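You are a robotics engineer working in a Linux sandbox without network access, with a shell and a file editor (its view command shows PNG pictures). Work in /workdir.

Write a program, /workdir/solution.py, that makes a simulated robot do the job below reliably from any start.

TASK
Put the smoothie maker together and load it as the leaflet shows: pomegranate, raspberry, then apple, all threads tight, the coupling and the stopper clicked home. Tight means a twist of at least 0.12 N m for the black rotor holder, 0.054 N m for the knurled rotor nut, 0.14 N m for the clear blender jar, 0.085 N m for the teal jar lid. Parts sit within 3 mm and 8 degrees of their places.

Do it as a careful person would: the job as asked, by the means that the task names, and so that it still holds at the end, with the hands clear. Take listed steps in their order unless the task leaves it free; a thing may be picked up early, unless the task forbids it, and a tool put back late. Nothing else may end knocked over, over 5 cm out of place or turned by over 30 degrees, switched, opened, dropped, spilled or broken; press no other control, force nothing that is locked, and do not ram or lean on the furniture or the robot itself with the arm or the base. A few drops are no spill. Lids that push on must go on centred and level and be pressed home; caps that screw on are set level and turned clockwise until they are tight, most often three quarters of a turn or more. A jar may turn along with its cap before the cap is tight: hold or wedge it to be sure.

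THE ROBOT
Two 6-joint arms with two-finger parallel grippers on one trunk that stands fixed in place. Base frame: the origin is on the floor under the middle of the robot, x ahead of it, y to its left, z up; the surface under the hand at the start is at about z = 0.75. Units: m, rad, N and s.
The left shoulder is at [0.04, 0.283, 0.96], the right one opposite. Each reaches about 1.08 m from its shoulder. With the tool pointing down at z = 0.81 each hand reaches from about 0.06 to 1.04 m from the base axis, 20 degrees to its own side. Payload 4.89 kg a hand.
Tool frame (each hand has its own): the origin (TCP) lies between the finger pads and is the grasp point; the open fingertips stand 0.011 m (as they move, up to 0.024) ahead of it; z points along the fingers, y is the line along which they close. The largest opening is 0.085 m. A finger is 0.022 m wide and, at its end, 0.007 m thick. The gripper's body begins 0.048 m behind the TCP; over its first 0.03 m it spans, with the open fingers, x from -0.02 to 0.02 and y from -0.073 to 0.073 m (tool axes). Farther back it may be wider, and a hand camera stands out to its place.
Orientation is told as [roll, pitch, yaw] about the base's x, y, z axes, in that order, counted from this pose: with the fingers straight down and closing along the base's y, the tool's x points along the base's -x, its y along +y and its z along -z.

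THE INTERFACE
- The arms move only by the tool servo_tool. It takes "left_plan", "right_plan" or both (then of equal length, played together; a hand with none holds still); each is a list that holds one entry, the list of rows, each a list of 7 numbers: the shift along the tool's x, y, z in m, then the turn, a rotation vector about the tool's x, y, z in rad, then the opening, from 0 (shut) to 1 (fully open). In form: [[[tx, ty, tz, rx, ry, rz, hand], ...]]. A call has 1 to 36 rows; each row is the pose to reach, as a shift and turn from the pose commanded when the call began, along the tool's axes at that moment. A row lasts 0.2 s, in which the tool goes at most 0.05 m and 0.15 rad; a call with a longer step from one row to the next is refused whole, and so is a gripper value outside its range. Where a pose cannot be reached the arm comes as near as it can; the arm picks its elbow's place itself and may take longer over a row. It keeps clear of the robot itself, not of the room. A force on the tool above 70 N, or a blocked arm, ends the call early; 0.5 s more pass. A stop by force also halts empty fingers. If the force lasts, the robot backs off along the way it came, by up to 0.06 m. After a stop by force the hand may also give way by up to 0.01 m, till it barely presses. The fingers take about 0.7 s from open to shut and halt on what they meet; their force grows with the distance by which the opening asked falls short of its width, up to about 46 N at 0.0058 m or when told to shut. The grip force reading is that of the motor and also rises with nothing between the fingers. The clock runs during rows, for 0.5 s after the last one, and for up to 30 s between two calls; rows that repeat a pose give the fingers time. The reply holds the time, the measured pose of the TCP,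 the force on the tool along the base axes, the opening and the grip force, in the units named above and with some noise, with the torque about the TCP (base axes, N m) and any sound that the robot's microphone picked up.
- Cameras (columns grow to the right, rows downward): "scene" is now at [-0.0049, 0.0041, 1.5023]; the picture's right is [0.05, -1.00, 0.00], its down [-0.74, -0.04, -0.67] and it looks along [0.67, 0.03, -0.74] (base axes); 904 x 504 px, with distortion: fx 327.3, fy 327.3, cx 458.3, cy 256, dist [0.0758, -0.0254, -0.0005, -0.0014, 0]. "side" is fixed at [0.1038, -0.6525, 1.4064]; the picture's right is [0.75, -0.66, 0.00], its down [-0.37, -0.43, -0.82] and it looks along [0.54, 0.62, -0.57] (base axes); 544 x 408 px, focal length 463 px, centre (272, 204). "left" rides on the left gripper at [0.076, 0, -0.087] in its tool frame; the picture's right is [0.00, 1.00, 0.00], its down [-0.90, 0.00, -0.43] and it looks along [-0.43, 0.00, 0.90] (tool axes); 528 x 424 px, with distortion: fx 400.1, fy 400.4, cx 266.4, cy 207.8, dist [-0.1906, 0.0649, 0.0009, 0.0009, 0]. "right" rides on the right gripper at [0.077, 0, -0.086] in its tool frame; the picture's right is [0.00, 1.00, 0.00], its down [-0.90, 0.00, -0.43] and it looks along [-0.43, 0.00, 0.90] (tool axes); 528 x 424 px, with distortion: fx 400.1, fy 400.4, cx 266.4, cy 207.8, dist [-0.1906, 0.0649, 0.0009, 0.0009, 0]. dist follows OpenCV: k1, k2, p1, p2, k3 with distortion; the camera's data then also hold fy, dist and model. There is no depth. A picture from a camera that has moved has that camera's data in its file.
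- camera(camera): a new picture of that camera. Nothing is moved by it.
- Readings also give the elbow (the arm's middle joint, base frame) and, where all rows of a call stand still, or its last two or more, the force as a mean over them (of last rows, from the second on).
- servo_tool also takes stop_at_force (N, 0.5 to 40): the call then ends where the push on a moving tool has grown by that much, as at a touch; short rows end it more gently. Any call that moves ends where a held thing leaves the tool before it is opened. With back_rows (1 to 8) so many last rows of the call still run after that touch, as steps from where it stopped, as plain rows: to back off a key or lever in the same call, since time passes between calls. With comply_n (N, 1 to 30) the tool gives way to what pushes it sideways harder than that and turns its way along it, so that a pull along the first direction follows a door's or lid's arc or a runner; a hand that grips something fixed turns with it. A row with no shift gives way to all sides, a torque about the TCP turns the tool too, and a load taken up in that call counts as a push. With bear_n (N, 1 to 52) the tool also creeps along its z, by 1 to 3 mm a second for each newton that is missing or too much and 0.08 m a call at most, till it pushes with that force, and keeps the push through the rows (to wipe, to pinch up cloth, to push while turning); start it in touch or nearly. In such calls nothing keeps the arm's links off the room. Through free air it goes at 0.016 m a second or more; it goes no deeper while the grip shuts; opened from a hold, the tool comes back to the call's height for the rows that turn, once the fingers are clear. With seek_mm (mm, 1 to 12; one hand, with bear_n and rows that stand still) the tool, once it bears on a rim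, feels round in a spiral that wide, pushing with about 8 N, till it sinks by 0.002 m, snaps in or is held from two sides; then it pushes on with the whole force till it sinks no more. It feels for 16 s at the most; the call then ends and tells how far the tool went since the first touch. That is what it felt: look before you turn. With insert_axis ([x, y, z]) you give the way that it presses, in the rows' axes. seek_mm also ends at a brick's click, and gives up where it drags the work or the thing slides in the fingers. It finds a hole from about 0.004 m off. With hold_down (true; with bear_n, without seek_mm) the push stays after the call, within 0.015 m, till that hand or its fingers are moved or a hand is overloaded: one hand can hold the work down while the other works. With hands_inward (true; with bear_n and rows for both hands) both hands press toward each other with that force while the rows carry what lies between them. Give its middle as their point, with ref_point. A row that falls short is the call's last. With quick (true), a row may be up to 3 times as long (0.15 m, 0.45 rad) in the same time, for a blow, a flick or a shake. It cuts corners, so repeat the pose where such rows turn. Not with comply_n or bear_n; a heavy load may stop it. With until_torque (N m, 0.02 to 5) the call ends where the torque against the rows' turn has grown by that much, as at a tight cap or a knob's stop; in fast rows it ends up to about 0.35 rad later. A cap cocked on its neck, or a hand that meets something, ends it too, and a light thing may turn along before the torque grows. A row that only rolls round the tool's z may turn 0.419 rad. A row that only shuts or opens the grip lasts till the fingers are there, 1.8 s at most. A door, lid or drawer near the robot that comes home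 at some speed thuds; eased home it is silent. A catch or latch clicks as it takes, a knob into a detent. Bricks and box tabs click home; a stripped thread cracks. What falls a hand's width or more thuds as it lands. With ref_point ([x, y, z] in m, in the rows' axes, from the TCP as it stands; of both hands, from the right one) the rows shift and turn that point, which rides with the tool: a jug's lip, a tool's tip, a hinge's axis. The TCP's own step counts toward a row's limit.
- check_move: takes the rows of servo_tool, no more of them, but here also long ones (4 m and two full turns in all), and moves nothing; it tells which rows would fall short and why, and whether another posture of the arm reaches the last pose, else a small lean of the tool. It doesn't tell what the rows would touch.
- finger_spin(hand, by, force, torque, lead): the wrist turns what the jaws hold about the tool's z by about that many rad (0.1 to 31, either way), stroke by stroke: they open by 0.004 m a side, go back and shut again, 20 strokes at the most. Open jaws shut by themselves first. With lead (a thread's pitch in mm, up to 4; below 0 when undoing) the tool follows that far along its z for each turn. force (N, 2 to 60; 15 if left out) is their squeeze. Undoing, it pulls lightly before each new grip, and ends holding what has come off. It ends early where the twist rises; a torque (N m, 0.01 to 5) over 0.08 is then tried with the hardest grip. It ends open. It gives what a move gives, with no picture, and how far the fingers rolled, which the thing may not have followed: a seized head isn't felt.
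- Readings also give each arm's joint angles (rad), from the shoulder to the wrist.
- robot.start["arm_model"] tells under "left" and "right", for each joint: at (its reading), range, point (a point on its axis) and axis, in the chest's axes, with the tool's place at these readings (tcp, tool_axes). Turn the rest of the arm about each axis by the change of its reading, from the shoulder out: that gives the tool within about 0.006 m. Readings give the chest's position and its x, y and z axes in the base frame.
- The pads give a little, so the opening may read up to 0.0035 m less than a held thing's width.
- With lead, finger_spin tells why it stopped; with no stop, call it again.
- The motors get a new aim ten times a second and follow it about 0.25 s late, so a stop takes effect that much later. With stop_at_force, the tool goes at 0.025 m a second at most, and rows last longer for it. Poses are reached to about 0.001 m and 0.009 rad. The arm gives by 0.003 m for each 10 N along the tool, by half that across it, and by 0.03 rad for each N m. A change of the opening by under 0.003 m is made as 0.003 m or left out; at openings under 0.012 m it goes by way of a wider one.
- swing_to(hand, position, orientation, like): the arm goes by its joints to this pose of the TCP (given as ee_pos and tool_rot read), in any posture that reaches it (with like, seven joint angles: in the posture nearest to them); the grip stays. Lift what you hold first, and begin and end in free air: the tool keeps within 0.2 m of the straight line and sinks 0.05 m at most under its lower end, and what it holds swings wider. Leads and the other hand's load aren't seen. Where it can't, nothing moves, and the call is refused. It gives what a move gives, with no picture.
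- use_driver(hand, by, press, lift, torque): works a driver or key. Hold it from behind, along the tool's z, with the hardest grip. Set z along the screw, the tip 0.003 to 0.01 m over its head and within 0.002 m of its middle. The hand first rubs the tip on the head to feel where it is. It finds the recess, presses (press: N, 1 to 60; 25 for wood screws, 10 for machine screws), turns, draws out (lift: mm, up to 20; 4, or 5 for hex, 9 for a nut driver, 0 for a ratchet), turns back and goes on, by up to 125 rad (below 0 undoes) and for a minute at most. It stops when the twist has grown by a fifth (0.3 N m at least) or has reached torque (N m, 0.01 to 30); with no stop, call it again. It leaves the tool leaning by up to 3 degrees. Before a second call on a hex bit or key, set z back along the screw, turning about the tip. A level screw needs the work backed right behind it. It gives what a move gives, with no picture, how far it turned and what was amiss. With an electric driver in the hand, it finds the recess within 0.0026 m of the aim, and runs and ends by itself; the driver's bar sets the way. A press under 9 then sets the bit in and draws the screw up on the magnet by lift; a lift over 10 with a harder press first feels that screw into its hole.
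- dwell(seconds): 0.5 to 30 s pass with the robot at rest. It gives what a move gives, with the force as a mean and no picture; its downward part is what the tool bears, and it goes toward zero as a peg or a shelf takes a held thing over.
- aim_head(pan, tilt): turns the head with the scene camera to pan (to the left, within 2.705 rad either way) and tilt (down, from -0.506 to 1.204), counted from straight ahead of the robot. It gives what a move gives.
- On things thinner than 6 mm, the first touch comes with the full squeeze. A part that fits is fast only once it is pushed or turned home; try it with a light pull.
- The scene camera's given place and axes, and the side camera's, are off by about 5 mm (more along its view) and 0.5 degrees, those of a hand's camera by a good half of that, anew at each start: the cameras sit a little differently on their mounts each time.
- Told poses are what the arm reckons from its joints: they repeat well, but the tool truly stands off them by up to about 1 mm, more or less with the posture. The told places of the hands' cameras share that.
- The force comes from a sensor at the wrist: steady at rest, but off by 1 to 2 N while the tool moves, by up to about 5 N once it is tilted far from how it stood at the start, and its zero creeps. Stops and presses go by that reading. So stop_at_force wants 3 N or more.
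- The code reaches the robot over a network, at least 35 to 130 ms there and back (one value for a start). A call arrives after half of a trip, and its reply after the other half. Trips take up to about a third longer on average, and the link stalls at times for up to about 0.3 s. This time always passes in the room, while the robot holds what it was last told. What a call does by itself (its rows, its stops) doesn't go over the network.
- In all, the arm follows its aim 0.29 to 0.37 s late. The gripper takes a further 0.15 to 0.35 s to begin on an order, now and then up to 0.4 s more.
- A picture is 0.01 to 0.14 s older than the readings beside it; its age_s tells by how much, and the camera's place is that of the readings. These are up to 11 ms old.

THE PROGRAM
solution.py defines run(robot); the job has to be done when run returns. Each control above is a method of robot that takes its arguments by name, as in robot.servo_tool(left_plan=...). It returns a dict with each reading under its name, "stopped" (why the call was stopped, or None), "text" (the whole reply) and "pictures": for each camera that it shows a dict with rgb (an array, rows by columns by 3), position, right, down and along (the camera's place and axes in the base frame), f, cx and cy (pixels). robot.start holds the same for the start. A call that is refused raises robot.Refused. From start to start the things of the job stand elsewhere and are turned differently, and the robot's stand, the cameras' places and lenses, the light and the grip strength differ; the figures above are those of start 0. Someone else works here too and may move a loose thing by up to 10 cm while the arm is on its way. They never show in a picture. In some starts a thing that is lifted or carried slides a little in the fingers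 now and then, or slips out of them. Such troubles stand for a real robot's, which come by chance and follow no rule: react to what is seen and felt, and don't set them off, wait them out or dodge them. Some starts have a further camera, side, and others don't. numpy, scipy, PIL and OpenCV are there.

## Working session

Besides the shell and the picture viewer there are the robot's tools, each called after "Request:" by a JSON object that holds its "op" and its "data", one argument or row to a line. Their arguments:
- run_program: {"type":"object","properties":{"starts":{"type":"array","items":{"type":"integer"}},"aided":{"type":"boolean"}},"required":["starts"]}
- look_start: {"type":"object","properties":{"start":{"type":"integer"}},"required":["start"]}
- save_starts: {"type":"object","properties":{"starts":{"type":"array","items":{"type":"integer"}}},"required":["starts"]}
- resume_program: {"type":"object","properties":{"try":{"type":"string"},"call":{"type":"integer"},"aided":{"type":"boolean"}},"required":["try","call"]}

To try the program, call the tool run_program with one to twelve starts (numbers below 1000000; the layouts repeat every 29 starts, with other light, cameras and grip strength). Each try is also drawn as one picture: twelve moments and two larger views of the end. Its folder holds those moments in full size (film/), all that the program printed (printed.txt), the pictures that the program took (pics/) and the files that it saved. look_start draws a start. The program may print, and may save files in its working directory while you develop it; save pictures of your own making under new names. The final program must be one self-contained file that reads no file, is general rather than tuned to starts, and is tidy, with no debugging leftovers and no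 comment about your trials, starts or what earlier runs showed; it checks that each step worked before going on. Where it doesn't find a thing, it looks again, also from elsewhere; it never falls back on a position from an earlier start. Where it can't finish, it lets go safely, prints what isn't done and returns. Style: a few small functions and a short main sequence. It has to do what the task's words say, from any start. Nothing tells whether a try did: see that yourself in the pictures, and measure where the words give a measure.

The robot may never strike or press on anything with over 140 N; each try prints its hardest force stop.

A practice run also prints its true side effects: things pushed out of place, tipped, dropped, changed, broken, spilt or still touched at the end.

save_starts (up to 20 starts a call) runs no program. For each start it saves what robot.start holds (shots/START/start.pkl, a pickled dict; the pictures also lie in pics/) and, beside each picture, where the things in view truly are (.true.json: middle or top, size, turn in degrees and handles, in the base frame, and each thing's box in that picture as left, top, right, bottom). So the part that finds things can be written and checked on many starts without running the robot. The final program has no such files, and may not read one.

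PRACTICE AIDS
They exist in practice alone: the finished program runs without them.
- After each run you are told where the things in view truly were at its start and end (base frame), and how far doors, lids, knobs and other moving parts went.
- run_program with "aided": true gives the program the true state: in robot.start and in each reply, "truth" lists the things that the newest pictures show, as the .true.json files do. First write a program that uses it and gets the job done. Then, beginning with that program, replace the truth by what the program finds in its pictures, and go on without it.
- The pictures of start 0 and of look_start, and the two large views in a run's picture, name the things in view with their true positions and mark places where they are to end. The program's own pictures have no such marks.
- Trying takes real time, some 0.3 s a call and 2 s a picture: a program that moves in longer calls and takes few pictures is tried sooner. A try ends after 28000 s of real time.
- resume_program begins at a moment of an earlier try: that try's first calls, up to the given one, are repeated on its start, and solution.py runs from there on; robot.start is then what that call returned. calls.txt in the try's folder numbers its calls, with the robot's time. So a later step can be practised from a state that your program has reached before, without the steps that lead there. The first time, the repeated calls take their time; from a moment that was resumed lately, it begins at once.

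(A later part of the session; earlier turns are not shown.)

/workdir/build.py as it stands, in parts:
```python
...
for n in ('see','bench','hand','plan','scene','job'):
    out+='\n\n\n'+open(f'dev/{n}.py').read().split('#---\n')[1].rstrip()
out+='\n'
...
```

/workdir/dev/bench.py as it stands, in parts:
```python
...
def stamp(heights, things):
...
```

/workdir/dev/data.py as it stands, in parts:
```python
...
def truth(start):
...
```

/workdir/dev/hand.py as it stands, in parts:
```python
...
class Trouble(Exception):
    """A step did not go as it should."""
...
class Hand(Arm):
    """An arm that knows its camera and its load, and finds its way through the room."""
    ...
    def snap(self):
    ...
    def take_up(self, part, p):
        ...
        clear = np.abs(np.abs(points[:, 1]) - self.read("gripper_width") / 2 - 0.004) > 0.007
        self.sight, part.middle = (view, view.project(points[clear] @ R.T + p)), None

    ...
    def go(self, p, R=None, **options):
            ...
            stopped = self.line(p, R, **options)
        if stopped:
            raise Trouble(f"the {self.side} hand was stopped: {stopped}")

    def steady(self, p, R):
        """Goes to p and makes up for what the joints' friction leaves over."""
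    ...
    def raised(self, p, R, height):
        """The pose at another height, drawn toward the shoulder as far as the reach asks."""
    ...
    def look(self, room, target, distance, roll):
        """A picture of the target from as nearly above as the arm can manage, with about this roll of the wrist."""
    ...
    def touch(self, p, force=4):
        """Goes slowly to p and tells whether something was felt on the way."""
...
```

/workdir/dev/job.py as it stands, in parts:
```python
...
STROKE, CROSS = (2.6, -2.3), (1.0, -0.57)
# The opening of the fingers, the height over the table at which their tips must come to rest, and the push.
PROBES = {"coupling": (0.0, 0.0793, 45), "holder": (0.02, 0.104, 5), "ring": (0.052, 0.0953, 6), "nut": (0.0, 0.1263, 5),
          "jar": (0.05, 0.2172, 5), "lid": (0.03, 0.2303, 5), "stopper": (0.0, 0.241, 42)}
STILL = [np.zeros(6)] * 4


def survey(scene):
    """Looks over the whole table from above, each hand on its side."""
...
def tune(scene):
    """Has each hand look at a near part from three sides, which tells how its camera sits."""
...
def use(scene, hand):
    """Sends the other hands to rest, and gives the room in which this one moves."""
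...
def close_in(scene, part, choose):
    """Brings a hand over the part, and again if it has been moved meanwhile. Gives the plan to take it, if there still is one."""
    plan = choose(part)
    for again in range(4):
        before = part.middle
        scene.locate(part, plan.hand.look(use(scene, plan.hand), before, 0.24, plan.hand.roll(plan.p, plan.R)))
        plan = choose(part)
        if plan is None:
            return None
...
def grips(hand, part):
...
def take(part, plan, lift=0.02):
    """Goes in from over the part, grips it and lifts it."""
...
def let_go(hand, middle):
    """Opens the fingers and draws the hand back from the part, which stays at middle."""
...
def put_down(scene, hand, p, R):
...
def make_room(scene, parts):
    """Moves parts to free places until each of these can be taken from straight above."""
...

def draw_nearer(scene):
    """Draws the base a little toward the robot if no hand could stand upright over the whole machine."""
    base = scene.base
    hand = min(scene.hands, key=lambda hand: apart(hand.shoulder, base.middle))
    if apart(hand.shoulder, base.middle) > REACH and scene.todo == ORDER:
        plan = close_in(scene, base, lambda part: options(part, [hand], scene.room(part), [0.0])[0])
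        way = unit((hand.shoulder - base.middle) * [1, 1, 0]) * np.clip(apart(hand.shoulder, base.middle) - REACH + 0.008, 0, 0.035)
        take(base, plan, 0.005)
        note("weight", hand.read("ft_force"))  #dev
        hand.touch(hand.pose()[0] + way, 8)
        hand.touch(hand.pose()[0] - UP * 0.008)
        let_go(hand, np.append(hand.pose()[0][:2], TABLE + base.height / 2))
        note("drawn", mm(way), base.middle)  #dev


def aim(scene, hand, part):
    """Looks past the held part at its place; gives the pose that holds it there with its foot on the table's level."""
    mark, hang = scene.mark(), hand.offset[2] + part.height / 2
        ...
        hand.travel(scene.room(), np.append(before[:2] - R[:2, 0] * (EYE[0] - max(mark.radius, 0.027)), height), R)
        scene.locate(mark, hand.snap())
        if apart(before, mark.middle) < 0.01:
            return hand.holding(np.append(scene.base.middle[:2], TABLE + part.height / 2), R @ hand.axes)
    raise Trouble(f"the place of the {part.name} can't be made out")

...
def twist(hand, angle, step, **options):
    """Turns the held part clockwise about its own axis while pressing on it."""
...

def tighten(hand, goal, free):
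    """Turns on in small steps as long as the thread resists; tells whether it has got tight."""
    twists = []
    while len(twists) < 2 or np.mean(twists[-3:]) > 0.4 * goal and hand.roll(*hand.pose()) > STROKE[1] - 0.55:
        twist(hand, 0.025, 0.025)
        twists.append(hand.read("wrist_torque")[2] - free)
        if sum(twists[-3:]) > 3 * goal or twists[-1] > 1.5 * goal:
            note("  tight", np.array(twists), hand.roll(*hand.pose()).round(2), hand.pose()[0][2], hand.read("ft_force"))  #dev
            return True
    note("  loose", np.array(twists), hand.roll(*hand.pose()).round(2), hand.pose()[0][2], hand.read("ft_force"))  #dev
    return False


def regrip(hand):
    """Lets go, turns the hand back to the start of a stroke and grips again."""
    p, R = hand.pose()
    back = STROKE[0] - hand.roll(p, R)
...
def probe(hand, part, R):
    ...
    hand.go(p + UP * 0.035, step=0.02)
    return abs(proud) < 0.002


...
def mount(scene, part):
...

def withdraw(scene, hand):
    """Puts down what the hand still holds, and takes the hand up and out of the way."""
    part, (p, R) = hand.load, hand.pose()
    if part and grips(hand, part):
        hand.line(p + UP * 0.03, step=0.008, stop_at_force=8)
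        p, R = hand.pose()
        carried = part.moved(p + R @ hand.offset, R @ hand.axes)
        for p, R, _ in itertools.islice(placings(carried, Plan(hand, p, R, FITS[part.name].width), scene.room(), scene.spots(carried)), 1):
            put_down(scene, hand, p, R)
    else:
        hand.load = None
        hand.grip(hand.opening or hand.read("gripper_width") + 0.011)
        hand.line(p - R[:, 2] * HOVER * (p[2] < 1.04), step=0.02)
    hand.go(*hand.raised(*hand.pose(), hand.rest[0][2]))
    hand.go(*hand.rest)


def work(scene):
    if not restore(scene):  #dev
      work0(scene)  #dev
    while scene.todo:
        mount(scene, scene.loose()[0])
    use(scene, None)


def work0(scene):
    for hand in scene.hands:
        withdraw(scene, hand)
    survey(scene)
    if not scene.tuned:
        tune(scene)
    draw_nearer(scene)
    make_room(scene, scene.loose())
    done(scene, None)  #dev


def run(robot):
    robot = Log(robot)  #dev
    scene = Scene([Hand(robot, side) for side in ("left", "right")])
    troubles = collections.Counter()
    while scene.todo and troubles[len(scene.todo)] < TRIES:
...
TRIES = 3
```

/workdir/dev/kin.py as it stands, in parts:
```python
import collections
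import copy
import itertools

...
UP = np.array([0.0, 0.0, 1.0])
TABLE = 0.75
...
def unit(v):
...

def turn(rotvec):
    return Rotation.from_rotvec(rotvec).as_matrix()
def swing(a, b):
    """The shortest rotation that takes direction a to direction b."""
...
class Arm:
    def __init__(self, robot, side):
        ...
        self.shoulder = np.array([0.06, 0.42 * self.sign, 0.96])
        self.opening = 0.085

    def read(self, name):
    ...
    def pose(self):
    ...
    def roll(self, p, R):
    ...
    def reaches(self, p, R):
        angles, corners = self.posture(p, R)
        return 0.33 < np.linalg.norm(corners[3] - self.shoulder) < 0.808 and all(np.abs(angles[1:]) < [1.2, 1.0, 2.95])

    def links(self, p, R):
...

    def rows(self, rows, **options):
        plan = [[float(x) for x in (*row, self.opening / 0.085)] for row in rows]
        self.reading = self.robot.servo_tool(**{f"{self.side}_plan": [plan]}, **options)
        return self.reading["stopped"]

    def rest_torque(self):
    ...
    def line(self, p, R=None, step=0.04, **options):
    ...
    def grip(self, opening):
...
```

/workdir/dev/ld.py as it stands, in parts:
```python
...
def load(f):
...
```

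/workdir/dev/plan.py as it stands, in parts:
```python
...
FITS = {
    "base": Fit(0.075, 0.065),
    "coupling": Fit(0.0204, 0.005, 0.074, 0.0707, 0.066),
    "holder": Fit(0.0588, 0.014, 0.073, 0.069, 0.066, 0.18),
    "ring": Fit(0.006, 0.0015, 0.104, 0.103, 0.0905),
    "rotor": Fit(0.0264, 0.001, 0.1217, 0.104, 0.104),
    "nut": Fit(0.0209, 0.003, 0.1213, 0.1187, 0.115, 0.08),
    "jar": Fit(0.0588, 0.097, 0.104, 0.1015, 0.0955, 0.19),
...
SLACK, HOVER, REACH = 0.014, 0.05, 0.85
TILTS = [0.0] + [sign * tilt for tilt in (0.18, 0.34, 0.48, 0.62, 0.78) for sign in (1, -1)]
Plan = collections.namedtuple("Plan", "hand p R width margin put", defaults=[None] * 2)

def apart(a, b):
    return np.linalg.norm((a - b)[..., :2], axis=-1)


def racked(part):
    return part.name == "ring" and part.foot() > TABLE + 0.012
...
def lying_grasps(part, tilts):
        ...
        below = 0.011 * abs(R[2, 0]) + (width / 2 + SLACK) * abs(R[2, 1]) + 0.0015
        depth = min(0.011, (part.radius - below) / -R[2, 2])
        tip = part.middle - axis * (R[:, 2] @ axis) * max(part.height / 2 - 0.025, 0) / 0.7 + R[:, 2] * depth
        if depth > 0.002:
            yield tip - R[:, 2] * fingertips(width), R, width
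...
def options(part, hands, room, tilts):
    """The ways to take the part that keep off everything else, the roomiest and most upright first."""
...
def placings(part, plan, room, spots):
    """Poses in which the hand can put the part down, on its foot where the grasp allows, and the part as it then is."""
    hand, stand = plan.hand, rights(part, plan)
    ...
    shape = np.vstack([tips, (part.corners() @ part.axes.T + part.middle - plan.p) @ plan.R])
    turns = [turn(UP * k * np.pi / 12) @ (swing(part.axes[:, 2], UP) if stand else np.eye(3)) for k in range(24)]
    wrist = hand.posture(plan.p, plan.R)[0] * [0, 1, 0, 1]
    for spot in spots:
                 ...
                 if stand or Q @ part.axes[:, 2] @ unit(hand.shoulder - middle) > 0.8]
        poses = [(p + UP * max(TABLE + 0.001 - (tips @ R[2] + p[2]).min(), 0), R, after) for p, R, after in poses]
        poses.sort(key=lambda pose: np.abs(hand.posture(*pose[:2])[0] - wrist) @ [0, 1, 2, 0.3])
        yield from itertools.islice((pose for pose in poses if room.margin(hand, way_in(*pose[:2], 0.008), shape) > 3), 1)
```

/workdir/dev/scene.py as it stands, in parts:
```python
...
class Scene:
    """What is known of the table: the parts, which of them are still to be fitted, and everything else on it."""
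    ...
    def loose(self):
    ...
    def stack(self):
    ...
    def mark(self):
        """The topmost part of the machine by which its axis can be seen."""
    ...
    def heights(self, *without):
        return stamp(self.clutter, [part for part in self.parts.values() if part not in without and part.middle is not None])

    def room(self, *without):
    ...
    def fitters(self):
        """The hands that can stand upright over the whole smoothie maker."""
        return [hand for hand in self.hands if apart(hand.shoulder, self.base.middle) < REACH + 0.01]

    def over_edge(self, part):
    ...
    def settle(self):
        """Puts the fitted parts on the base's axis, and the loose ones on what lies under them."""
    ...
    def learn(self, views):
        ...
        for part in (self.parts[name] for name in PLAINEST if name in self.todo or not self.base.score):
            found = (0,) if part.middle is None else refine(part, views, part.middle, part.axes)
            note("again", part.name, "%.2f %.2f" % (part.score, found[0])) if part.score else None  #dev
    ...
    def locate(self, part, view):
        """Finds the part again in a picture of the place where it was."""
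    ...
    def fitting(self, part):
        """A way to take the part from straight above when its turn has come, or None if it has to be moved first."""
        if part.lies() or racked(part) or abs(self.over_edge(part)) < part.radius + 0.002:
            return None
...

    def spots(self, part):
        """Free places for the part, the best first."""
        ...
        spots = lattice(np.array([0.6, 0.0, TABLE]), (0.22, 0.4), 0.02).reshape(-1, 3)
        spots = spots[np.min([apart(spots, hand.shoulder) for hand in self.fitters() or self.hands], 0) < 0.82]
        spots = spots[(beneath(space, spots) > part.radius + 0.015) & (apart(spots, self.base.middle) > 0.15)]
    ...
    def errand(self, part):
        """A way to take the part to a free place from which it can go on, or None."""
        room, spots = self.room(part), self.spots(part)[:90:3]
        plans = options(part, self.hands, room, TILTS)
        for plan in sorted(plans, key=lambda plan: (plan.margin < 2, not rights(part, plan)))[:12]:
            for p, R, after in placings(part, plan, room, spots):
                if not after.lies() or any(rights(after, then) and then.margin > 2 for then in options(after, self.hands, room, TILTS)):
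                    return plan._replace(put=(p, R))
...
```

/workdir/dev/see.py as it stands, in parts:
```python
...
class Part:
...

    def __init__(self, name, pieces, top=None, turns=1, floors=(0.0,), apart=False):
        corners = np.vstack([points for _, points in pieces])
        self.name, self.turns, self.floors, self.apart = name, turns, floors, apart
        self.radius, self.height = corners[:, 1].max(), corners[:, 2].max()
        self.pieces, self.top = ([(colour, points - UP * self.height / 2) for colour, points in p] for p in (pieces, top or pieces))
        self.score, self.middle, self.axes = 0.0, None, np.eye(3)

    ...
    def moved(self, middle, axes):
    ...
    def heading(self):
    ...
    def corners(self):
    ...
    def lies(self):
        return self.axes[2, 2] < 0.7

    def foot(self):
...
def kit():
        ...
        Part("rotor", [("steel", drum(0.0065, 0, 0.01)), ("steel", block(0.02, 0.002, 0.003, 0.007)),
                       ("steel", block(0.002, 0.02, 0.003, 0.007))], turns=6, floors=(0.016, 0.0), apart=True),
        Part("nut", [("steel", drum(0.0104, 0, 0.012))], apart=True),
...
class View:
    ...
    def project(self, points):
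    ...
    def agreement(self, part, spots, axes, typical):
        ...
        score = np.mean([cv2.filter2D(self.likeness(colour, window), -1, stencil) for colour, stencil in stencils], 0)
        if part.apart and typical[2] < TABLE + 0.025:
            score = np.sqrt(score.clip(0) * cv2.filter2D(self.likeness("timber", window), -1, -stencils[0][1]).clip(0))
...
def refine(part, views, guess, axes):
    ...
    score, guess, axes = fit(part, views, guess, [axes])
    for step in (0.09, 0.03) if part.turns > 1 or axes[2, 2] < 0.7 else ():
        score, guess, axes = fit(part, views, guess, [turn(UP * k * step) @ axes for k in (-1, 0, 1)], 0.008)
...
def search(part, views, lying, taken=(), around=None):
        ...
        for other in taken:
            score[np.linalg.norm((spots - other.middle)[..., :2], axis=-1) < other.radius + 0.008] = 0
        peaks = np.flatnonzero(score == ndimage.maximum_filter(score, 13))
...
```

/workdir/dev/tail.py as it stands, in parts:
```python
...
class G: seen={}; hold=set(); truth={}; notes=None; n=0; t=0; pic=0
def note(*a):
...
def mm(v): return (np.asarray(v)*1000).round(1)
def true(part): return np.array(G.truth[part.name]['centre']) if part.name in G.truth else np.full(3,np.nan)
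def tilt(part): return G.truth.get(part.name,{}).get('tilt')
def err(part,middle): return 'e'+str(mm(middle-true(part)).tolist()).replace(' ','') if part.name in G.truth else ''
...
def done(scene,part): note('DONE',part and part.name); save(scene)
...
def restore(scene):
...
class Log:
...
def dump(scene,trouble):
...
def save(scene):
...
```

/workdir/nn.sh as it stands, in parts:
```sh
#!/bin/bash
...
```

```bash
cd /workdir && rm -rf dev_bak6 && cp -r dev dev_bak6 && python3 - <<'E'
import re
def sub(f,a,b,n=1):
    s=open(f).read(); assert s.count(a)>=1,(f,a); assert n!=1 or s.count(a)==1,(f,a,s.count(a)); open(f,'w').write(s.replace(a,b))
K,S,H,P,C,J=(f'dev/{n}.py' for n in ('kin','see','hand','plan','scene','job'))
sub(K,'import collections\nimport copy','import collections\nimport contextlib\nimport copy')
sub(K,'        self.opening = 0.085\n','        self.opening, self.clicked = 0.085, False\n')
sub(K,'''**options)
        return self.reading["stopped"]

    def rest''','''**options)
        self.clicked |= "snap" in self.reading["text"].partition("heard:")[2]
        return self.reading["stopped"]

    def rest''')
sub(H,'self.sight, part.middle = (view, view.project(points[clear] @ R.T + p)), None','self.sight, self.clicked = (view, view.project(points[clear] @ R.T + p)), False')
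sub(C,'''        return stamp(self.clutter, [part''','''        without += tuple(hand.load for hand in self.hands)
        return stamp(self.clutter, [part''')
sub(C,'''        """The hands that can stand upright over the whole smoothie maker."""
        return [hand for hand in self.hands if apart(hand.shoulder, self.base.middle) < REACH + 0.01]
''','''        """The hand nearest to the machine, and the other one if it too can stand upright over all of it."""
        near, far = sorted(self.hands, key=lambda hand: apart(hand.shoulder, self.base.middle))
        return [near, far] if apart(far.shoulder, self.base.middle) < REACH else [near]

    def too_far(self):
        """Whether the base stands beyond the reach of both hands, and is still bare enough to be moved."""
        return apart(self.fitters()[0].shoulder, self.base.middle) > REACH + 0.003 and len(self.stack()) < 3
''')
sub(C,'self.fitters() or self.hands]','self.fitters()]')
sub(J,'''PROBES = {"coupling": (0.0, 0.0793, 45), "holder": (0.02, 0.104, 5), "ring": (0.052, 0.0953, 6), "nut": (0.0, 0.1263, 5),
          "jar": (0.05, 0.2172, 5), "lid": (0.03, 0.2303, 5), "stopper": (0.0, 0.241, 42)}''','''PROBES = {"coupling": (0.0, 0.0799, 47), "holder": (0.02, 0.1045, 5), "ring": (0.052, 0.0953, 6), "nut": (0.0, 0.1263, 5),
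          "jar": (0.05, 0.2172, 5), "lid": (0.03, 0.2303, 5), "stopper": (0.0, 0.241, 47)}''')
sub(J,'STILL = [np.zeros(6)] * 4\n','STILL = [np.zeros(6)] * 4\nTRIES = 4\n')
sub(J,'''    plan = choose(part)
    for again in range(4):
        before = part.middle
''','''    plan = choose(part)
    for again in range(4):
        if plan is None:
            return None
        before = part.middle
''')
s=open(J).read()
a=s.index('def draw_nearer'); b=s.index('def aim(')
s=s[:a]+'''def draw_nearer(scene):
    """Brings the base a little toward the robot if no hand could stand upright over the whole machine."""
    base = scene.base
    for _ in range(3):
        plan = scene.too_far() and close_in(scene, base, scene.base_grip)
        if plan:
            hand, way = plan.hand, (plan.hand.shoulder - base.middle) * [1, 1, 0]
            take(base, plan, 0.01)
            note("weight", hand.read("ft_force"), mm(hand.pose()[0] - plan.p))  #dev
            hand.touch(hand.pose()[0] + way - unit(way) * (REACH - 0.005), 25)
            hand.touch(hand.pose()[0] - UP * 0.012)
            let_go(hand, np.append(hand.pose()[0][:2], base.middle[2]))
            scene.settle()
            note("drawn", base.middle, apart(base.middle, hand.shoulder), hand.snap() and err(base, base.middle))  #dev


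'''+s[b:]
a=s.index('def tighten'); b=s.index('def regrip(')
s=s[:a]+'''def tighten(hand, goal, free):
    """Turns on in small steps as long as the thread resists; tells whether it has got tight."""
    twists = []
    while len(twists) < 3 or np.mean(twists[-3:]) > 0.4 * goal and hand.roll(*hand.pose()) > STROKE[1] - 0.55:
        twist(hand, 0.02, 0.02)
        twists.append(hand.read("wrist_torque")[2] - free)
        if twists[-1] > goal:
            again = [hand.rest_torque() - free for _ in range(2)]
            note("  tight?", np.array(twists).round(3), np.array(again).round(3), hand.roll(*hand.pose()).round(2), hand.pose()[0][2])  #dev
            if np.mean([twists[-1], *again]) > goal:
                return True
    note("  loose", np.array(twists), hand.roll(*hand.pose()).round(2), hand.pose()[0][2], hand.read("ft_force"))  #dev
    return False


'''+s[b:]
a=s.index('def withdraw')
s=s[:a]+'''def withdraw(scene, hand):
    """Puts down what the hand still holds, or lets go of it where it is fast; takes the hand up and out of the way."""
    part = hand.load
    if part in scene.loose() and grips(hand, part) and not hand.touch(hand.pose()[0] + UP * 0.03, 8):
        p, R = hand.pose()
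        carried = part.moved(p + R @ hand.offset, R @ hand.axes)
        for p, R, _ in itertools.islice(placings(carried, Plan(hand, p, R, FITS[part.name].width), scene.room(), scene.spots(carried)), 1):
            put_down(scene, hand, p, R)
    else:
        if part:
            hand.load, part.fallen = None, True
        hand.grip(hand.opening or hand.read("gripper_width") + 0.011)
        p, R = hand.pose()
        hand.line(p - R[:, 2] * HOVER * (p[2] < 1.04), step=0.02)
    hand.go(*hand.raised(*hand.pose(), hand.rest[0][2]))
    hand.go(*hand.rest)


def prepare(scene):
    if restore(scene): return  #dev
    for hand in scene.hands:
        withdraw(scene, hand)
    survey(scene)
    if not scene.tuned:
        tune(scene)
    draw_nearer(scene)
    make_room(scene, scene.loose())
    done(scene, None)  #dev


def run(robot):
    robot = Log(robot)  #dev
    scene, troubles = Scene([Hand(robot, side) for side in ("left", "right")]), collections.Counter()
    while scene.todo and troubles[scene.todo[0]] < TRIES:
        try:
            prepare(scene)
            for part in scene.loose():
                mount(scene, part)
        except (Trouble, robot.Refused) as trouble:
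            print("Trouble:", trouble)
            troubles[scene.todo[0]] += 1
            dump(scene, trouble)  #dev
    for hand in scene.hands:
        with contextlib.suppress(Trouble, robot.Refused):
            withdraw(scene, hand)
    print("Not done: " + ", ".join(scene.todo) if scene.todo else "The smoothie maker is put together and loaded.")
'''
open(J,'w').write(s)
sub(J,'''        scene.locate(mark, hand.snap())
''','''        scene.locate(mark, hand.snap())
        if scene.too_far() and apart(before, mark.middle) > 0.02:
            raise Trouble("the base has been moved out of reach")
''')
sub(J,'return abs(proud) < 0.002\n','return abs(proud) < (0.002 if part.name == "ring" else 0.0028) and (hand.clicked or part.name != "stopper")\n')
sub(C,'''    def spots(self, part):''','''    def base_grip(self, base):
        return next(iter(options(base, self.fitters(), self.room(*self.stack()), [0.0])), None)

    def spots(self, part):''')
sub(P,'0.115, 0.08)','0.115, 0.085)')
sub(S,'self.score, self.middle, self.axes = 0.0, None, np.eye(3)','self.score, self.middle, self.axes, self.fallen = 0.0, None, np.eye(3), False')
sub(C,'found = (0,) if part.middle is None else refine','found = (0,) if part.middle is None or part.fallen else refine')
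# turning over
sub(S,'''        return self.axes[2, 2] < 0.7
''','''        return abs(self.axes[2, 2]) < 0.7

    def stands(self):
        return self.axes[2, 2] >= 0.7
''')
sub(S,'part.turns > 1 or axes[2, 2] < 0.7','part.turns > 1 or abs(axes[2, 2]) < 0.7')
sub(C,'if part.lies() or racked(part) or abs','if not part.stands() or racked(part) or abs')
sub(C,'if not after.lies() or any(','if after.stands() or any(')
E
grep -n "probe " runs/054_start*/notes.txt | awk '{n=$5; a[n]=a[n]" "$7} END{for(k in a) print k, a[k]}'; grep -h "check" runs/054_start*/notes.txt | awk '{n=$5; a[n]=a[n]" "$6} END{for(k in a) print k, a[k]}'; grep -h "hover" runs/054_start14/notes.txt | cut -c1-120
```

```text
jar  -0.0004 -0.0009 -0.0003 0.0000 -0.0005 0.0004 0.0004 -0.0005 0.0005 0.0011
nut  0.0001 -0.0005 -0.0001 0.0002 -0.0002 0.0004 0.0006 -0.0001 0.0005 0.0001
lid  -0.0002 -0.0001 -0.0003 0.0000 -0.0003 0.0006 0.0007 -0.0003 0.0004 0.0010
ring  -0.0004 -0.0004 -0.0007 -0.0008 -0.0001 -0.0003 0.0001 -0.0002 0.0083 -0.0005 -0.0005 0.0072 0.0003 0.0005 0.0002 0.0003 -0.0005 -0.0003 0.0002 0.0001 0.0010 0.0008
stopper  -0.0003 -0.0003 -0.0002 0.0000 -0.0004 0.0004 0.0004 -0.0002 0.0003 0.0010
holder  0.0001 0.0002 0.0003 0.0004 0.0000 0.0009 0.0010 0.0004 0.0007 0.0015
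coupling  0.0002 -0.0002 0.0004 0.0006 0.0007 0.0011 0.0012 0.0006 0.0011 0.0022 0.0019
rotor  0.53 0.44 0.60 0.45 0.60 0.47 0.58 0.56 0.63 0.53
pomegranate  0.82 0.84 0.83 0.84 0.82 0.81 0.83 0.81 0.83 0.79
raspberry  0.89 0.89 0.88 0.89 0.88 0.88 0.89 0.88 0.88 0.89
apple  0.76 0.75 0.72 0.73 0.73 0.76 0.75 0.77 0.72 0.75
[75 t188 p24] hover ring left m 4 tilt 0.500 score 0.57 [-0.3,0.3,0.0] e[-0.4,0.7,0.5]
[96 t219 p28] hover rotor left m 4 tilt 0.000 score 0.49 [0.0,0.6,0.0] e[-0.9,0.4,0.0]
[117 t251 p32] hover nut left m 4 tilt 0.700 score 0.79 [0.3,-0.6,0.0] e[0.9,-0.3,0.0]
[140 t300 p36] hover raspberry right m 4 tilt 0.000 score 0.72 [-0.6,-1.2,0.0] e[0.9,0.3,0.0]
[162 t335 p40] hover apple right m 3 tilt 0.180 score 0.63 [0.3,0.0,0.0] e[1.3,1.7,0.0]
[187 t386 p44] hover lid left m 4 tilt 0.000 score 0.81 [0.0,-0.3,0.0] e[-0.4,0.6,0.5]
[210 t430 p48] hover jar right m 4 tilt 0.180 score 0.48 [0.0,-0.6,0.0] e[1.4,0.4,-0.0]
[230 t461 p52] hover coupling right m 4 tilt 0.000 score 0.69 [0.3,0.3,0.0] e[1.4,1.2,0.0]
[270 t523 p57] hover holder right m 4 tilt 0.000 score 0.60 [0.0,-0.6,0.0] e[1.5,0.6,0.5]
[325 t612 p62] hover ring right m 4 tilt 0.000 score 0.47 [-0.3,-0.6,0.0] e[1.2,0.2,0.5]
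[391 t708 p67] hover rotor right m 4 tilt 0.000 score 0.29 [0.9,-0.6,0.0] e[2.2,0.4,0.0]
[427 t759 p73] hover nut right m 4 tilt 0.000 score 0.60 [0.0,-0.3,0.0] e[1.8,0.1,0.0]
[558 t1060 p78] hover jar right m 4 tilt 0.000 score 0.57 [-0.3,0.0,0.0] e[1.0,0.1,-0.0]
[622 t1174 p83] hover pomegranate right m 4 tilt 0.000 score 0.53 [-0.3,-0.9,0.0] e[1.6,-0.2,0.0]
[657 t1222 p89] hover raspberry right m 4 tilt 0.000 score 0.75 [0.0,-0.6,0.0] e[1.0,-0.2,0.0]
[690 t1268 p95] hover apple right m 4 tilt 0.000 score 0.65 [0.6,-0.9,0.0] e[1.7,0.7,0.0]
[725 t1315 p101] hover lid right m 4 tilt 0.000 score 0.75 [0.0,0.0,0.0] e[2.0,1.4,0.5]
[788 t1450 p106] hover stopper right m 4 tilt 0.000 score 0.66 [0.6,-0.3,0.0] e[2.1,0.2,0.0]
```

```bash
cd /workdir && python3 - <<'E'
def sub(f,a,b,n=1):
    s=open(f).read(); assert s.count(a)==1,(f,a,s.count(a)); open(f,'w').write(s.replace(a,b))
K,S,H,P,C,J=(f'dev/{n}.py' for n in ('kin','see','hand','plan','scene','job'))
sub(P,'depth = min(0.011, (part.radius - below) / -R[2, 2])','depth = min(0.011, part.height / 4, (part.radius - below) / -R[2, 2])')
sub(P,'if depth > 0.002:','if depth > 0.001:')
sub(P,'''on its foot where the grasp allows, and the part as it then is."""''','''on its foot or else on its side, and the part as it then is."""''')
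sub(P,'''    turns = [turn(UP * k * np.pi / 12) @ (swing(part.axes[:, 2], UP) if stand else np.eye(3)) for k in range(24)]
''','''    axis = UP if stand else unit((part.axes[:, 2] if part.lies() else -plan.R[:, 2]) * [1, 1, 0])
    turns = [turn(UP * k * np.pi / 12) @ swing(part.axes[:, 2], axis) for k in range(24)]
''')
sub(C,'plans = options(part, self.hands, room, TILTS)\n','plans = options(part, self.hands, room, TILTS if part.stands() or part.lies() else TILTS[-2:])\n')
E
cat > dev/x3.py <<'E'

def shot(scene,part,tag):
    hand=min(scene.hands,key=lambda h:apart(h.shoulder,part.middle))
    v=hand.look(use(scene,hand),part.middle,0.15,hand.roll(*hand.pose()))
    note('SHOT',part.name,tag,'tilt',tilt(part),true(part),'px',v.project(true(part)).round(),err(part,part.middle),'yaw',G.truth[part.name]['yaw'],np.degrees(part.heading()).round())
def run(robot):
    robot=Log(robot); scene=Scene([Hand(robot,s) for s in ('left','right')]); restore(scene)
    for name in NAMES:
        part=scene.parts[name]
        try:
            shot(scene,part,'up')
            part.axes=turn([np.pi,0,0])@part.axes
            for stage in range(2):
                plan=close_in(scene,part,scene.errand)
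                if plan is None: note('NOPLAN',name); break
                take(part,plan); put_down(scene,plan.hand,*plan.put); shot(scene,part,stage)
        except Trouble as t:
            dump(scene,t)
            for h in scene.hands: withdraw(scene,h)
    save(scene)
NAMES=['coupling','nut','stopper','lid','raspberry','apple','pomegranate']
E
grep -h "DONE None" runs/054_start14/notes.txt; ls runs/054_start14/*.pkl | head -3
```

```text
[222 t449 p50] DONE None
runs/054_start14/scene222.pkl
runs/054_start14/scene261.pkl
runs/054_start14/scene317.pkl
```

```bash
cd /workdir && python3 build.py dev/x3.py runs/054_start14/scene222.pkl; tail -3 runs/054_start14/calls.txt | cut -c1-100; sed -n 221,224p runs/054_start14/calls.txt | cut -c1-100
```

```text
1270 lines
824 1502.6 s servo_tool
825 1507.8 s servo_tool
826 1508.7 s servo_tool
221 448.0 s servo_tool
222 449.3 s servo_tool
223 453.6 s servo_tool
224 454.6 s servo_tool
```

Request:
{"op": "resume_program", "data": {
  "try": "054_start14",
  "call": 222,
  "aided": true
}}

```text
start 14: the program crashed; ended at 531 s after 47 calls; force stops 0; side effects: none; picture: runs/055_start14/film.png
truly, at the start (base frame, m): white motor base middle [0.766, -0.16, 0.788], turned -89.0 degrees; pink sealing ring middle [0.75, 0.093, 0.768], turned -92.0 degrees; steel rotor middle [0.841, 0.09, 0.771], turned -92.0 degrees; frozen pomegranate puck middle [0.611, -0.107, 0.763], turned 156.0 degrees; frozen raspberry puck middle [0.792, -0.358, 0.77], turned -88.0 degrees; frozen apple puck middle [0.871, -0.113, 0.763], turned -54.0 degrees; orange drive coupling middle [0.674, -0.105, 0.757], turned -101.0 degrees; black rotor holder middle [0.792, -0.013, 0.777], turned -88.0 degrees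; knurled rotor nut middle [1.037, 0.043, 0.756], turned 80.0 degrees; clear blender jar middle [0.89, -0.031, 0.811], turned -88.0 degrees; teal jar lid middle [0.825, 0.198, 0.76], turned 79.0 degrees; white stopper middle [0.584, -0.028, 0.759], turned 173.0 degrees; small drying board middle [0.793, 0.092, 0.76], turned -92.0 degrees; red bottle cap middle [0.68, -0.445, 0.758], turned -90.0 degrees; pink bottle cap middle [0.68, -0.515, 0.758], turned -90.0 degrees; pink bottle cap middle [0.745, -0.445, 0.758], turned -90.0 degrees
truly, at the end (base frame, m): white motor base middle [0.766, -0.16, 0.788], turned -89.0 degrees; pink sealing ring middle [0.622, 0.1, 0.752], turned -116.0 degrees; steel rotor middle [0.68, -0.02, 0.755], turned -107.0 degrees; frozen pomegranate puck middle [0.611, -0.107, 0.763], turned 156.0 degrees; frozen raspberry puck middle [0.6, -0.361, 0.763], turned -88.0 degrees; frozen apple puck middle [0.539, -0.181, 0.763], turned -54.0 degrees; orange drive coupling middle [0.48, -0.32, 0.76], turned -59.0 degrees; black rotor holder middle [0.792, -0.013, 0.777], turned -88.0 degrees; knurled rotor nut middle [0.62, -0.2, 0.756], turned 64.0 degrees; clear blender jar middle [0.499, -0.061, 0.811], turned -88.0 degrees; teal jar lid middle [0.499, 0.119, 0.76], turned 64.0 degrees; white stopper middle [0.584, -0.028, 0.759], turned 173.0 degrees; red bottle cap middle [0.68, -0.445, 0.758], turned -90.0 degrees; pink bottle cap middle [0.68, -0.515, 0.758], turned -90.0 degrees; pink bottle cap middle [0.745, -0.445, 0.758], turned -90.0 degrees; yellow bottle cap middle [0.68, -0.585, 0.758], turned -90.0 degrees
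Traceback (most recent call last):
  File "solution.py", line 1264, in run
    take(part,plan); put_down(scene,plan.hand,*plan.put); shot(scene,part,stage)
    ~~~~^^^^^^^^^^^
  File "solution.py", line 896, in take
    hand.touch(plan.p + plan.R[:, 2] * 0.003 * racked(part), 4 if racked(part) else 6)
    ~~~~~~~~~~^^^^^^^^^^^^^^^^^^^^^^^^^^^^^^^^^^^^^^^^^^^^^^^^^^^^^^^^^^^^^^^^^^^^^^^^
  File "solution.py", line 559, in touch
    stopped = self.line(p, step=0.003, stop_at_force=force)
  File "solution.py", line 101, in line
    return self.follow(self.between(start, (p, start[1] if R is None else R), step), **options)
           ~~~~~~~~~~~^^^^^^^^^^^^^^^^^^^^^^^^^^^^^^^^^^^^^^^^^^^^^^^^^^^^^^^^^^^^^^^^^^^^^^^^^
  File "solution.py", line 96, in follow
    if self.rows(rows, **options):
       ~~~~~~~~~^^^^^^^^^^^^^^^^^
  File "solution.py", line 84, in rows
    self.reading = self.robot.servo_tool(**{f"{self.side}_plan": [plan]}, **options)
                   ~~~~~~~~~~~~~~~~~~~~~^^^^^^^^^^^^^^^^^^^^^^^^^^^^^^^^^^^^^^^^^^^^
  File "solution.py", line 1225, in call
    rep=fn(**kw); G.n+=1; G.pic+=name=='camera'
Refused: row 1 steps farther than a row can; nothing moved
```

```bash
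cd /workdir; ./nn.sh 055 14 . xxx 200; tail -12 runs/055_start14/log.txt | cut -c1-220
```

```text
[228 t457 p1] SHOT coupling up tilt 0 [0.674,-0.105,0.757] px [266.0,140.0] e[1.1,1.2,0.0] yaw -101.000 0.000
[232 t460 p2] locate coupling was 0.64 near 0.85 far 0.85 e[1.1,0.6,0.0] moved [0.0,-0.6,0.0]
[236 t466 p3] hover coupling right m 2 tilt 0.700 score 0.86 [0.3,-0.3,0.0] e[1.4,0.3,0.0]
[239 t472 p3] gripped coupling 0.0158 [0.1,0.3,0.6]
[246 t485 p5] held 1.4 coupling true [1.1,-0.3,0.4] tilt 90 w 0.0155
[247 t488 p5] put coupling [0.2,0.1,-5.2]
[254 t500 p6] SHOT coupling 0 tilt 90 [0.48,-0.32,0.76] px [255.0,148.0] e[-0.3,-0.3,0.2] yaw -59.000 -150.000
[262 t523 p7] locate coupling was 0.64 near 0.78 far 0.78 e[-0.5,-0.4,0.2] moved [-0.2,-0.1,0.0]
[266 t529 p8] hover coupling left m 4 tilt 0.580 score 0.56 [0.9,0.0,0.0] e[0.4,-0.4,0.2]
257 servo_  t509.5 n1 g85 R [0.3203,-0.62,1.1204] [-0.007,0.002,-0.004] F[0.6,0.8,-0.9] T[-0.14,0.1,0.0] w0.0853 
258 servo_  t516.2 n30 g70 L [0.4686,-0.1047,1.1197] [-0.119,0.216,0.616] F[1.0,1.0,-0.3] T[-0.17,0.13,-0.01] w0.0706 
259 servo_  t518.3 n7 g70 L [0.5043,-0.273,1.1204] [0.0,0.305,0.784] F[-0.3,0.3,0.4] T[-0.04,-0.05,0.03] w0.0706 
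260 servo_  t521.4 n12 g70 L [0.5119,-0.2881,0.8937] [0.0,0.307,0.784] F[1.1,0.0,0.1] T[0.0,0.14,-0.02] w0.0706 
261 servo_  t522.6 n1 g85 L [0.5121,-0.2882,0.8936] [0.0,0.307,0.775] F[0.5,0.7,-0.3] T[-0.12,0.08,0.01] w0.0853 
262 camera camera=left 
263 servo_  t524.7 n1 g34 L [0.5121,-0.2882,0.8936] [0.0,0.307,0.775] F[0.7,0.6,0.1] T[-0.09,0.08,0.0] w0.0349 
264 servo_  t527.8 n12 g34 L [0.4448,-0.3418,0.8938] [-0.002,-0.621,0.56] F[0.6,1.8,-0.6] T[-0.12,0.04,-0.14] w0.0349 
265 servo_  t528.9 n4 g34 L [0.4446,-0.3421,0.8661] [-0.002,-0.621,0.56] F[0.0,1.0,-0.1] T[-0.07,0.0,-0.12] w0.0349 
266 camera camera=left 
267 servo_  t529.9 n2 g34 L [0.4446,-0.3421,0.8663] [-0.002,-0.619,0.56] F[-0.1,1.1,0.0] T[-0.07,0.0,-0.12] w0.0349 
268 servo_ stop_at_force=6 t531.0 n30 g34 L [0.4449,-0.342,0.8654] [-0.002,-0.619,0.56] F[0.2,1.6,0.0] T[-0.13,0.03,-0.15] w0.0349 
```

```bash
cd /workdir && python3 - <<'E'
def sub(f,a,b,n=1):
    s=open(f).read(); assert s.count(a)==1,(f,a,s.count(a)); open(f,'w').write(s.replace(a,b))
K,S,H,P,C,J=(f'dev/{n}.py' for n in ('kin','see','hand','plan','scene','job'))
sub(K,'''        return 0.33 < np.linalg.norm(corners[3] - self.shoulder) < 0.808 and all(np.abs(angles[1:]) < [1.2, 1.0, 2.95])
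''','''        return (0.33 < np.linalg.norm(corners[3] - self.shoulder) < 0.808 and all(np.abs(angles[1:]) < [1.2, 1.0, 2.95])
                and apart(corners[1], self.shoulder * [1, -1, 1]) > 0.45)
''')
ap='''def apart(a, b):
    return np.linalg.norm((a - b)[..., :2], axis=-1)


'''
sub(P,ap,'')
sub(K,'def turn(rotvec):',ap+'def turn(rotvec):')
sub(S,'score[np.linalg.norm((spots - other.middle)[..., :2], axis=-1) <','score[apart(spots, other.middle) <')
s=open(S).read().replace('apart=True','lone=True').replace('apart=False','lone=False').replace('self.apart = name, turns, floors, apart','self.lone = name, turns, floors, lone').replace('part.apart','part.lone'); open(S,'w').write(s)
sub(H,'''        if stopped:
            raise Trouble(f"the {self.side} hand was stopped: {stopped}")

    def steady''','''        if stopped or np.linalg.norm(self.pose()[0] - p) > 0.02:
            raise Trouble(f"the {self.side} hand was stopped: {stopped or 'it fell short'}")

    def steady''')
E
sed -i 's/except Trouble as t/except (Trouble,robot.Refused) as t/' dev/x3.py; grep -n "lone\|apart" dev/see.py | cut -c1-140; python3 build.py dev/x3.py runs/054_start14/scene222.pkl
```

```text
40:    def __init__(self, name, pieces, top=None, turns=1, floors=(0.0,), lone=False):
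42:        self.name, self.turns, self.floors, self.lone = name, turns, floors, lone
86:                       ("steel", block(0.002, 0.02, 0.003, 0.007))], turns=6, floors=(0.016, 0.0), lone=True),
87:        Part("nut", [("steel", drum(0.0104, 0, 0.012))], lone=True),
94:        Part("stopper", [("white", drum(0.0095, 0, 0.007)), ("white", drum(0.0125, 0.007, 0.018))], lone=True),
179:        if part.lone and typical[2] < TABLE + 0.025:
247:            score[apart(spots, other.middle) < other.radius + 0.008] = 0
1271 lines
```

Request:
{"op": "resume_program", "data": {
  "try": "054_start14",
  "call": 222,
  "aided": true
}}

```text
start 14: the program ran to its end; ended at 625 s after 89 calls; force stops 0; side effects: none; picture: runs/056_start14/film.png
truly, at the start (base frame, m): white motor base middle [0.766, -0.16, 0.788], turned -89.0 degrees; pink sealing ring middle [0.75, 0.093, 0.768], turned -92.0 degrees; steel rotor middle [0.841, 0.09, 0.771], turned -92.0 degrees; frozen pomegranate puck middle [0.611, -0.107, 0.763], turned 156.0 degrees; frozen raspberry puck middle [0.792, -0.358, 0.77], turned -88.0 degrees; frozen apple puck middle [0.871, -0.113, 0.763], turned -54.0 degrees; orange drive coupling middle [0.674, -0.105, 0.757], turned -101.0 degrees; black rotor holder middle [0.792, -0.013, 0.777], turned -88.0 degrees; knurled rotor nut middle [1.037, 0.043, 0.756], turned 80.0 degrees; clear blender jar middle [0.89, -0.031, 0.811], turned -88.0 degrees; teal jar lid middle [0.825, 0.198, 0.76], turned 79.0 degrees; white stopper middle [0.584, -0.028, 0.759], turned 173.0 degrees; small drying board middle [0.793, 0.092, 0.76], turned -92.0 degrees; red bottle cap middle [0.68, -0.445, 0.758], turned -90.0 degrees; pink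 bottle cap middle [0.68, -0.515, 0.758], turned -90.0 degrees; pink bottle cap middle [0.745, -0.445, 0.758], turned -90.0 degrees
truly, at the end (base frame, m): white motor base middle [0.766, -0.16, 0.788], turned -89.0 degrees; pink sealing ring middle [0.622, 0.1, 0.752], turned -116.0 degrees; steel rotor middle [0.68, -0.02, 0.755], turned -107.0 degrees; frozen pomegranate puck middle [0.44, -0.147, 0.763], turned 67.0 degrees; frozen raspberry puck middle [0.6, -0.361, 0.763], turned -88.0 degrees; frozen apple puck middle [0.539, -0.181, 0.763], turned -54.0 degrees; orange drive coupling middle [0.674, -0.105, 0.757], turned -101.0 degrees; black rotor holder middle [0.792, -0.013, 0.777], turned -88.0 degrees; knurled rotor nut middle [0.62, -0.2, 0.756], turned 64.0 degrees; clear blender jar middle [0.499, -0.061, 0.811], turned -88.0 degrees; teal jar lid middle [0.499, 0.119, 0.76], turned 64.0 degrees; white stopper middle [0.584, -0.028, 0.759], turned 173.0 degrees; red bottle cap middle [0.68, -0.445, 0.758], turned -90.0 degrees; small drying board middle [0.791, 0.093, 0.76], turned -92.0 degrees; long white plate middle [0.788, -0.328, 0.753], turned -71.0 degrees
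```

```bash
cd /workdir; ./nn.sh 056 14 . 'held' 170
```

```text
[228 t457 p1] SHOT coupling up tilt 0 [0.674,-0.105,0.757] px [265.0,142.0] e[1.1,1.2,0.0] yaw -101.000 0.000
[228 t457 p1] NOPLAN coupling
[232 t462 p2] SHOT nut up tilt 0 [0.62,-0.2,0.756] px [267.0,147.0] e[0.6,-0.5,0.0] yaw 64.000 -15.000
[232 t462 p2] NOPLAN nut
[236 t468 p3] SHOT stopper up tilt 0 [0.584,-0.028,0.759] px [265.0,147.0] e[0.9,-0.1,0.0] yaw 173.000 0.000
[236 t468 p3] NOPLAN stopper
[243 t487 p4] SHOT lid up tilt 0 [0.499,0.119,0.76] px [267.0,158.0] e[1.1,0.5,0.5] yaw 64.000 -15.000
[249 t507 p5] locate lid was 0.71 near 0.77 far 0.81 e[2.0,1.1,0.5] moved [0.9,0.6,0.0]
[249 t507 p5] NOPLAN lid
[252 t517 p6] SHOT raspberry up tilt 0 [0.6,-0.361,0.763] px [252.0,146.0] e[0.4,1.0,0.0] yaw -88.000 0.000
[252 t517 p6] NOPLAN raspberry
[256 t528 p7] SHOT apple up tilt 0 [0.539,-0.181,0.763] px [255.0,140.0] e[1.1,0.7,0.0] yaw -54.000 -0.000
[256 t528 p7] NOPLAN apple
[260 t535 p8] SHOT pomegranate up tilt 0 [0.611,-0.107,0.763] px [251.0,139.0] e[1.9,1.0,0.0] yaw 156.000 0.000
[264 t542 p9] locate pomegranate was 0.54 near 0.78 far 0.78 e[1.9,0.7,0.0] moved [0.0,-0.3,0.0]
[268 t547 p10] hover pomegranate right m 4 tilt 0.700 score 0.72 [-0.6,-0.3,0.0] e[1.3,0.4,0.0]
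[271 t554 p10] gripped pomegranate 0.0457 [0.4,-0.7,0.6]
[278 t566 p12] put pomegranate [0.4,0.1,-0.5]
[285 t577 p13] SHOT pomegranate 0 tilt 90 [0.598,-0.099,0.773] px [252.0,148.0] e[1.9,-1.3,0.0] yaw 135.000 -135.000
[289 t582 p14] locate pomegranate was 0.54 near 0.57 far 0.57 e[1.8,1.5,0.0] moved [-0.1,2.8,0.0]
[293 t588 p15] hover pomegranate right m 4 tilt 0.650 score 0.52 [0.0,0.6,0.0] e[1.8,2.1,0.0]
[296 t595 p15] gripped pomegranate 0.0457 [-0.2,0.2,-0.6]
[304 t614 p17] put pomegranate [0.2,0.3,-12.2]
[311 t625 p18] SHOT pomegranate 1 tilt 180 [0.44,-0.147,0.763] px [279.0,142.0] e[0.7,6.9,26.1] yaw 67.000 -135.000
```

```bash
cd /workdir && python3 - <<'E'
def sub(f,a,b,n=1):
    s=open(f).read(); assert s.count(a)==1,(f,a,s.count(a)); open(f,'w').write(s.replace(a,b))
K,S,H,P,C,J=(f'dev/{n}.py' for n in ('kin','see','hand','plan','scene','job'))
sub(C,'else TILTS[-2:])','else TILTS[-4:])')
sub(P,'''        poses = [(p + UP * max(TABLE + 0.001 - (tips @ R[2] + p[2]).min(), 0), R, after) for p, R, after in poses]
''','''        lifts = [max(TABLE + 0.001 - (tips @ R[2] + p[2]).min(), 0) for p, R, _ in poses]
        poses = [(p + UP * lift, R, after) for (p, R, after), lift in zip(poses, lifts) if lift < 0.008]
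''')
E
cat > dev/t11.py <<'E'
from ld import *
import time
for f in sys.argv[1:]:
  for name in ['coupling','nut','stopper','lid','raspberry','apple','jar','holder']:
    sc,truth=load(f); part=sc.parts[name]
    if name=='holder': part.axes=turn([0,np.pi/2,0]); part.middle[2]=TABLE+part.radius
    else: part.axes=turn([np.pi,0,0])@part.axes
    out=name
    for stage in range(3):
        if part.stands(): break
        t=time.time(); plan=sc.errand(part)
        if plan is None: out+=' NONE %.0fs'%(time.time()-t); break
        p,R=plan.put; off=plan.R.T@(part.middle-plan.p); ax=plan.R.T@part.axes
        part.middle,part.axes=p+R@off,R@ax; drop=part.foot()-TABLE; sc.settle()
        out+=' | %s m%d tilt %.2f->%.2f drop %.1f at %s %.1fs'%(plan.hand.side[0],plan.margin,np.arccos(-plan.R[2,2]),np.arccos(-R[2,2]),drop*1000,part.middle[:2].round(2),time.time()-t)
    print(out)
E
cd dev && python3 t11.py ../runs/054_start14/scene222.pkl $(ls ../runs/054_start10/scene*.pkl | sort -V | head -1)
```

```text
coupling | r m2 tilt 0.62->0.95 drop 4.4 at [ 0.64 -0.28] 0.3s | r m4 tilt 0.62->0.95 drop 4.6 at [ 0.62 -0.28] 0.1s
nut NONE 1s
stopper NONE 0s
lid | l m4 tilt 0.62->0.95 drop 0.0 at [0.48 0.1 ] 0.3s | l m4 tilt 0.78->0.95 drop 0.7 at [0.48 0.1 ] 0.2s
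raspberry | r m4 tilt 0.62->0.95 drop 0.0 at [ 0.6  -0.28] 0.5s | r m4 tilt 0.65->0.95 drop 0.7 at [ 0.6  -0.28] 0.1s
apple | r m4 tilt 0.62->0.95 drop 0.0 at [0.44 0.04] 1.5s | r m4 tilt 0.70->0.95 drop 0.0 at [ 0.44 -0.16] 0.2s
jar | r m4 tilt 0.62->0.95 drop 0.0 at [ 0.48 -0.02] 0.5s | r m4 tilt 0.78->0.95 drop 0.0 at [ 0.48 -0.02] 0.2s
holder | r m4 tilt 0.00->0.00 drop 0.0 at [ 0.62 -0.28] 0.8s | r m4 tilt 0.65->0.95 drop 0.0 at [ 0.54 -0.28] 0.2s
coupling NONE 1s
nut NONE 1s
stopper NONE 0s
lid | l m4 tilt 0.62->0.95 drop 0.0 at [ 0.44 -0.06] 0.3s | l m4 tilt 0.62->0.95 drop 2.5 at [ 0.42 -0.04] 0.2s
raspberry | l m4 tilt 0.62->0.95 drop 0.0 at [ 0.46 -0.04] 0.2s | l m4 tilt 0.65->0.95 drop 0.7 at [ 0.46 -0.04] 0.2s
apple NONE 2s
jar | l m4 tilt 0.62->0.95 drop 0.0 at [0.46 0.06] 0.2s | r m4 tilt 0.78->0.95 drop 0.0 at [0.46 0.06] 0.2s
holder | l m4 tilt 0.00->0.00 drop 0.0 at [0.78 0.04] 0.2s | l m4 tilt 0.62->0.95 drop 0.0 at [0.78 0.04] 0.2s
```

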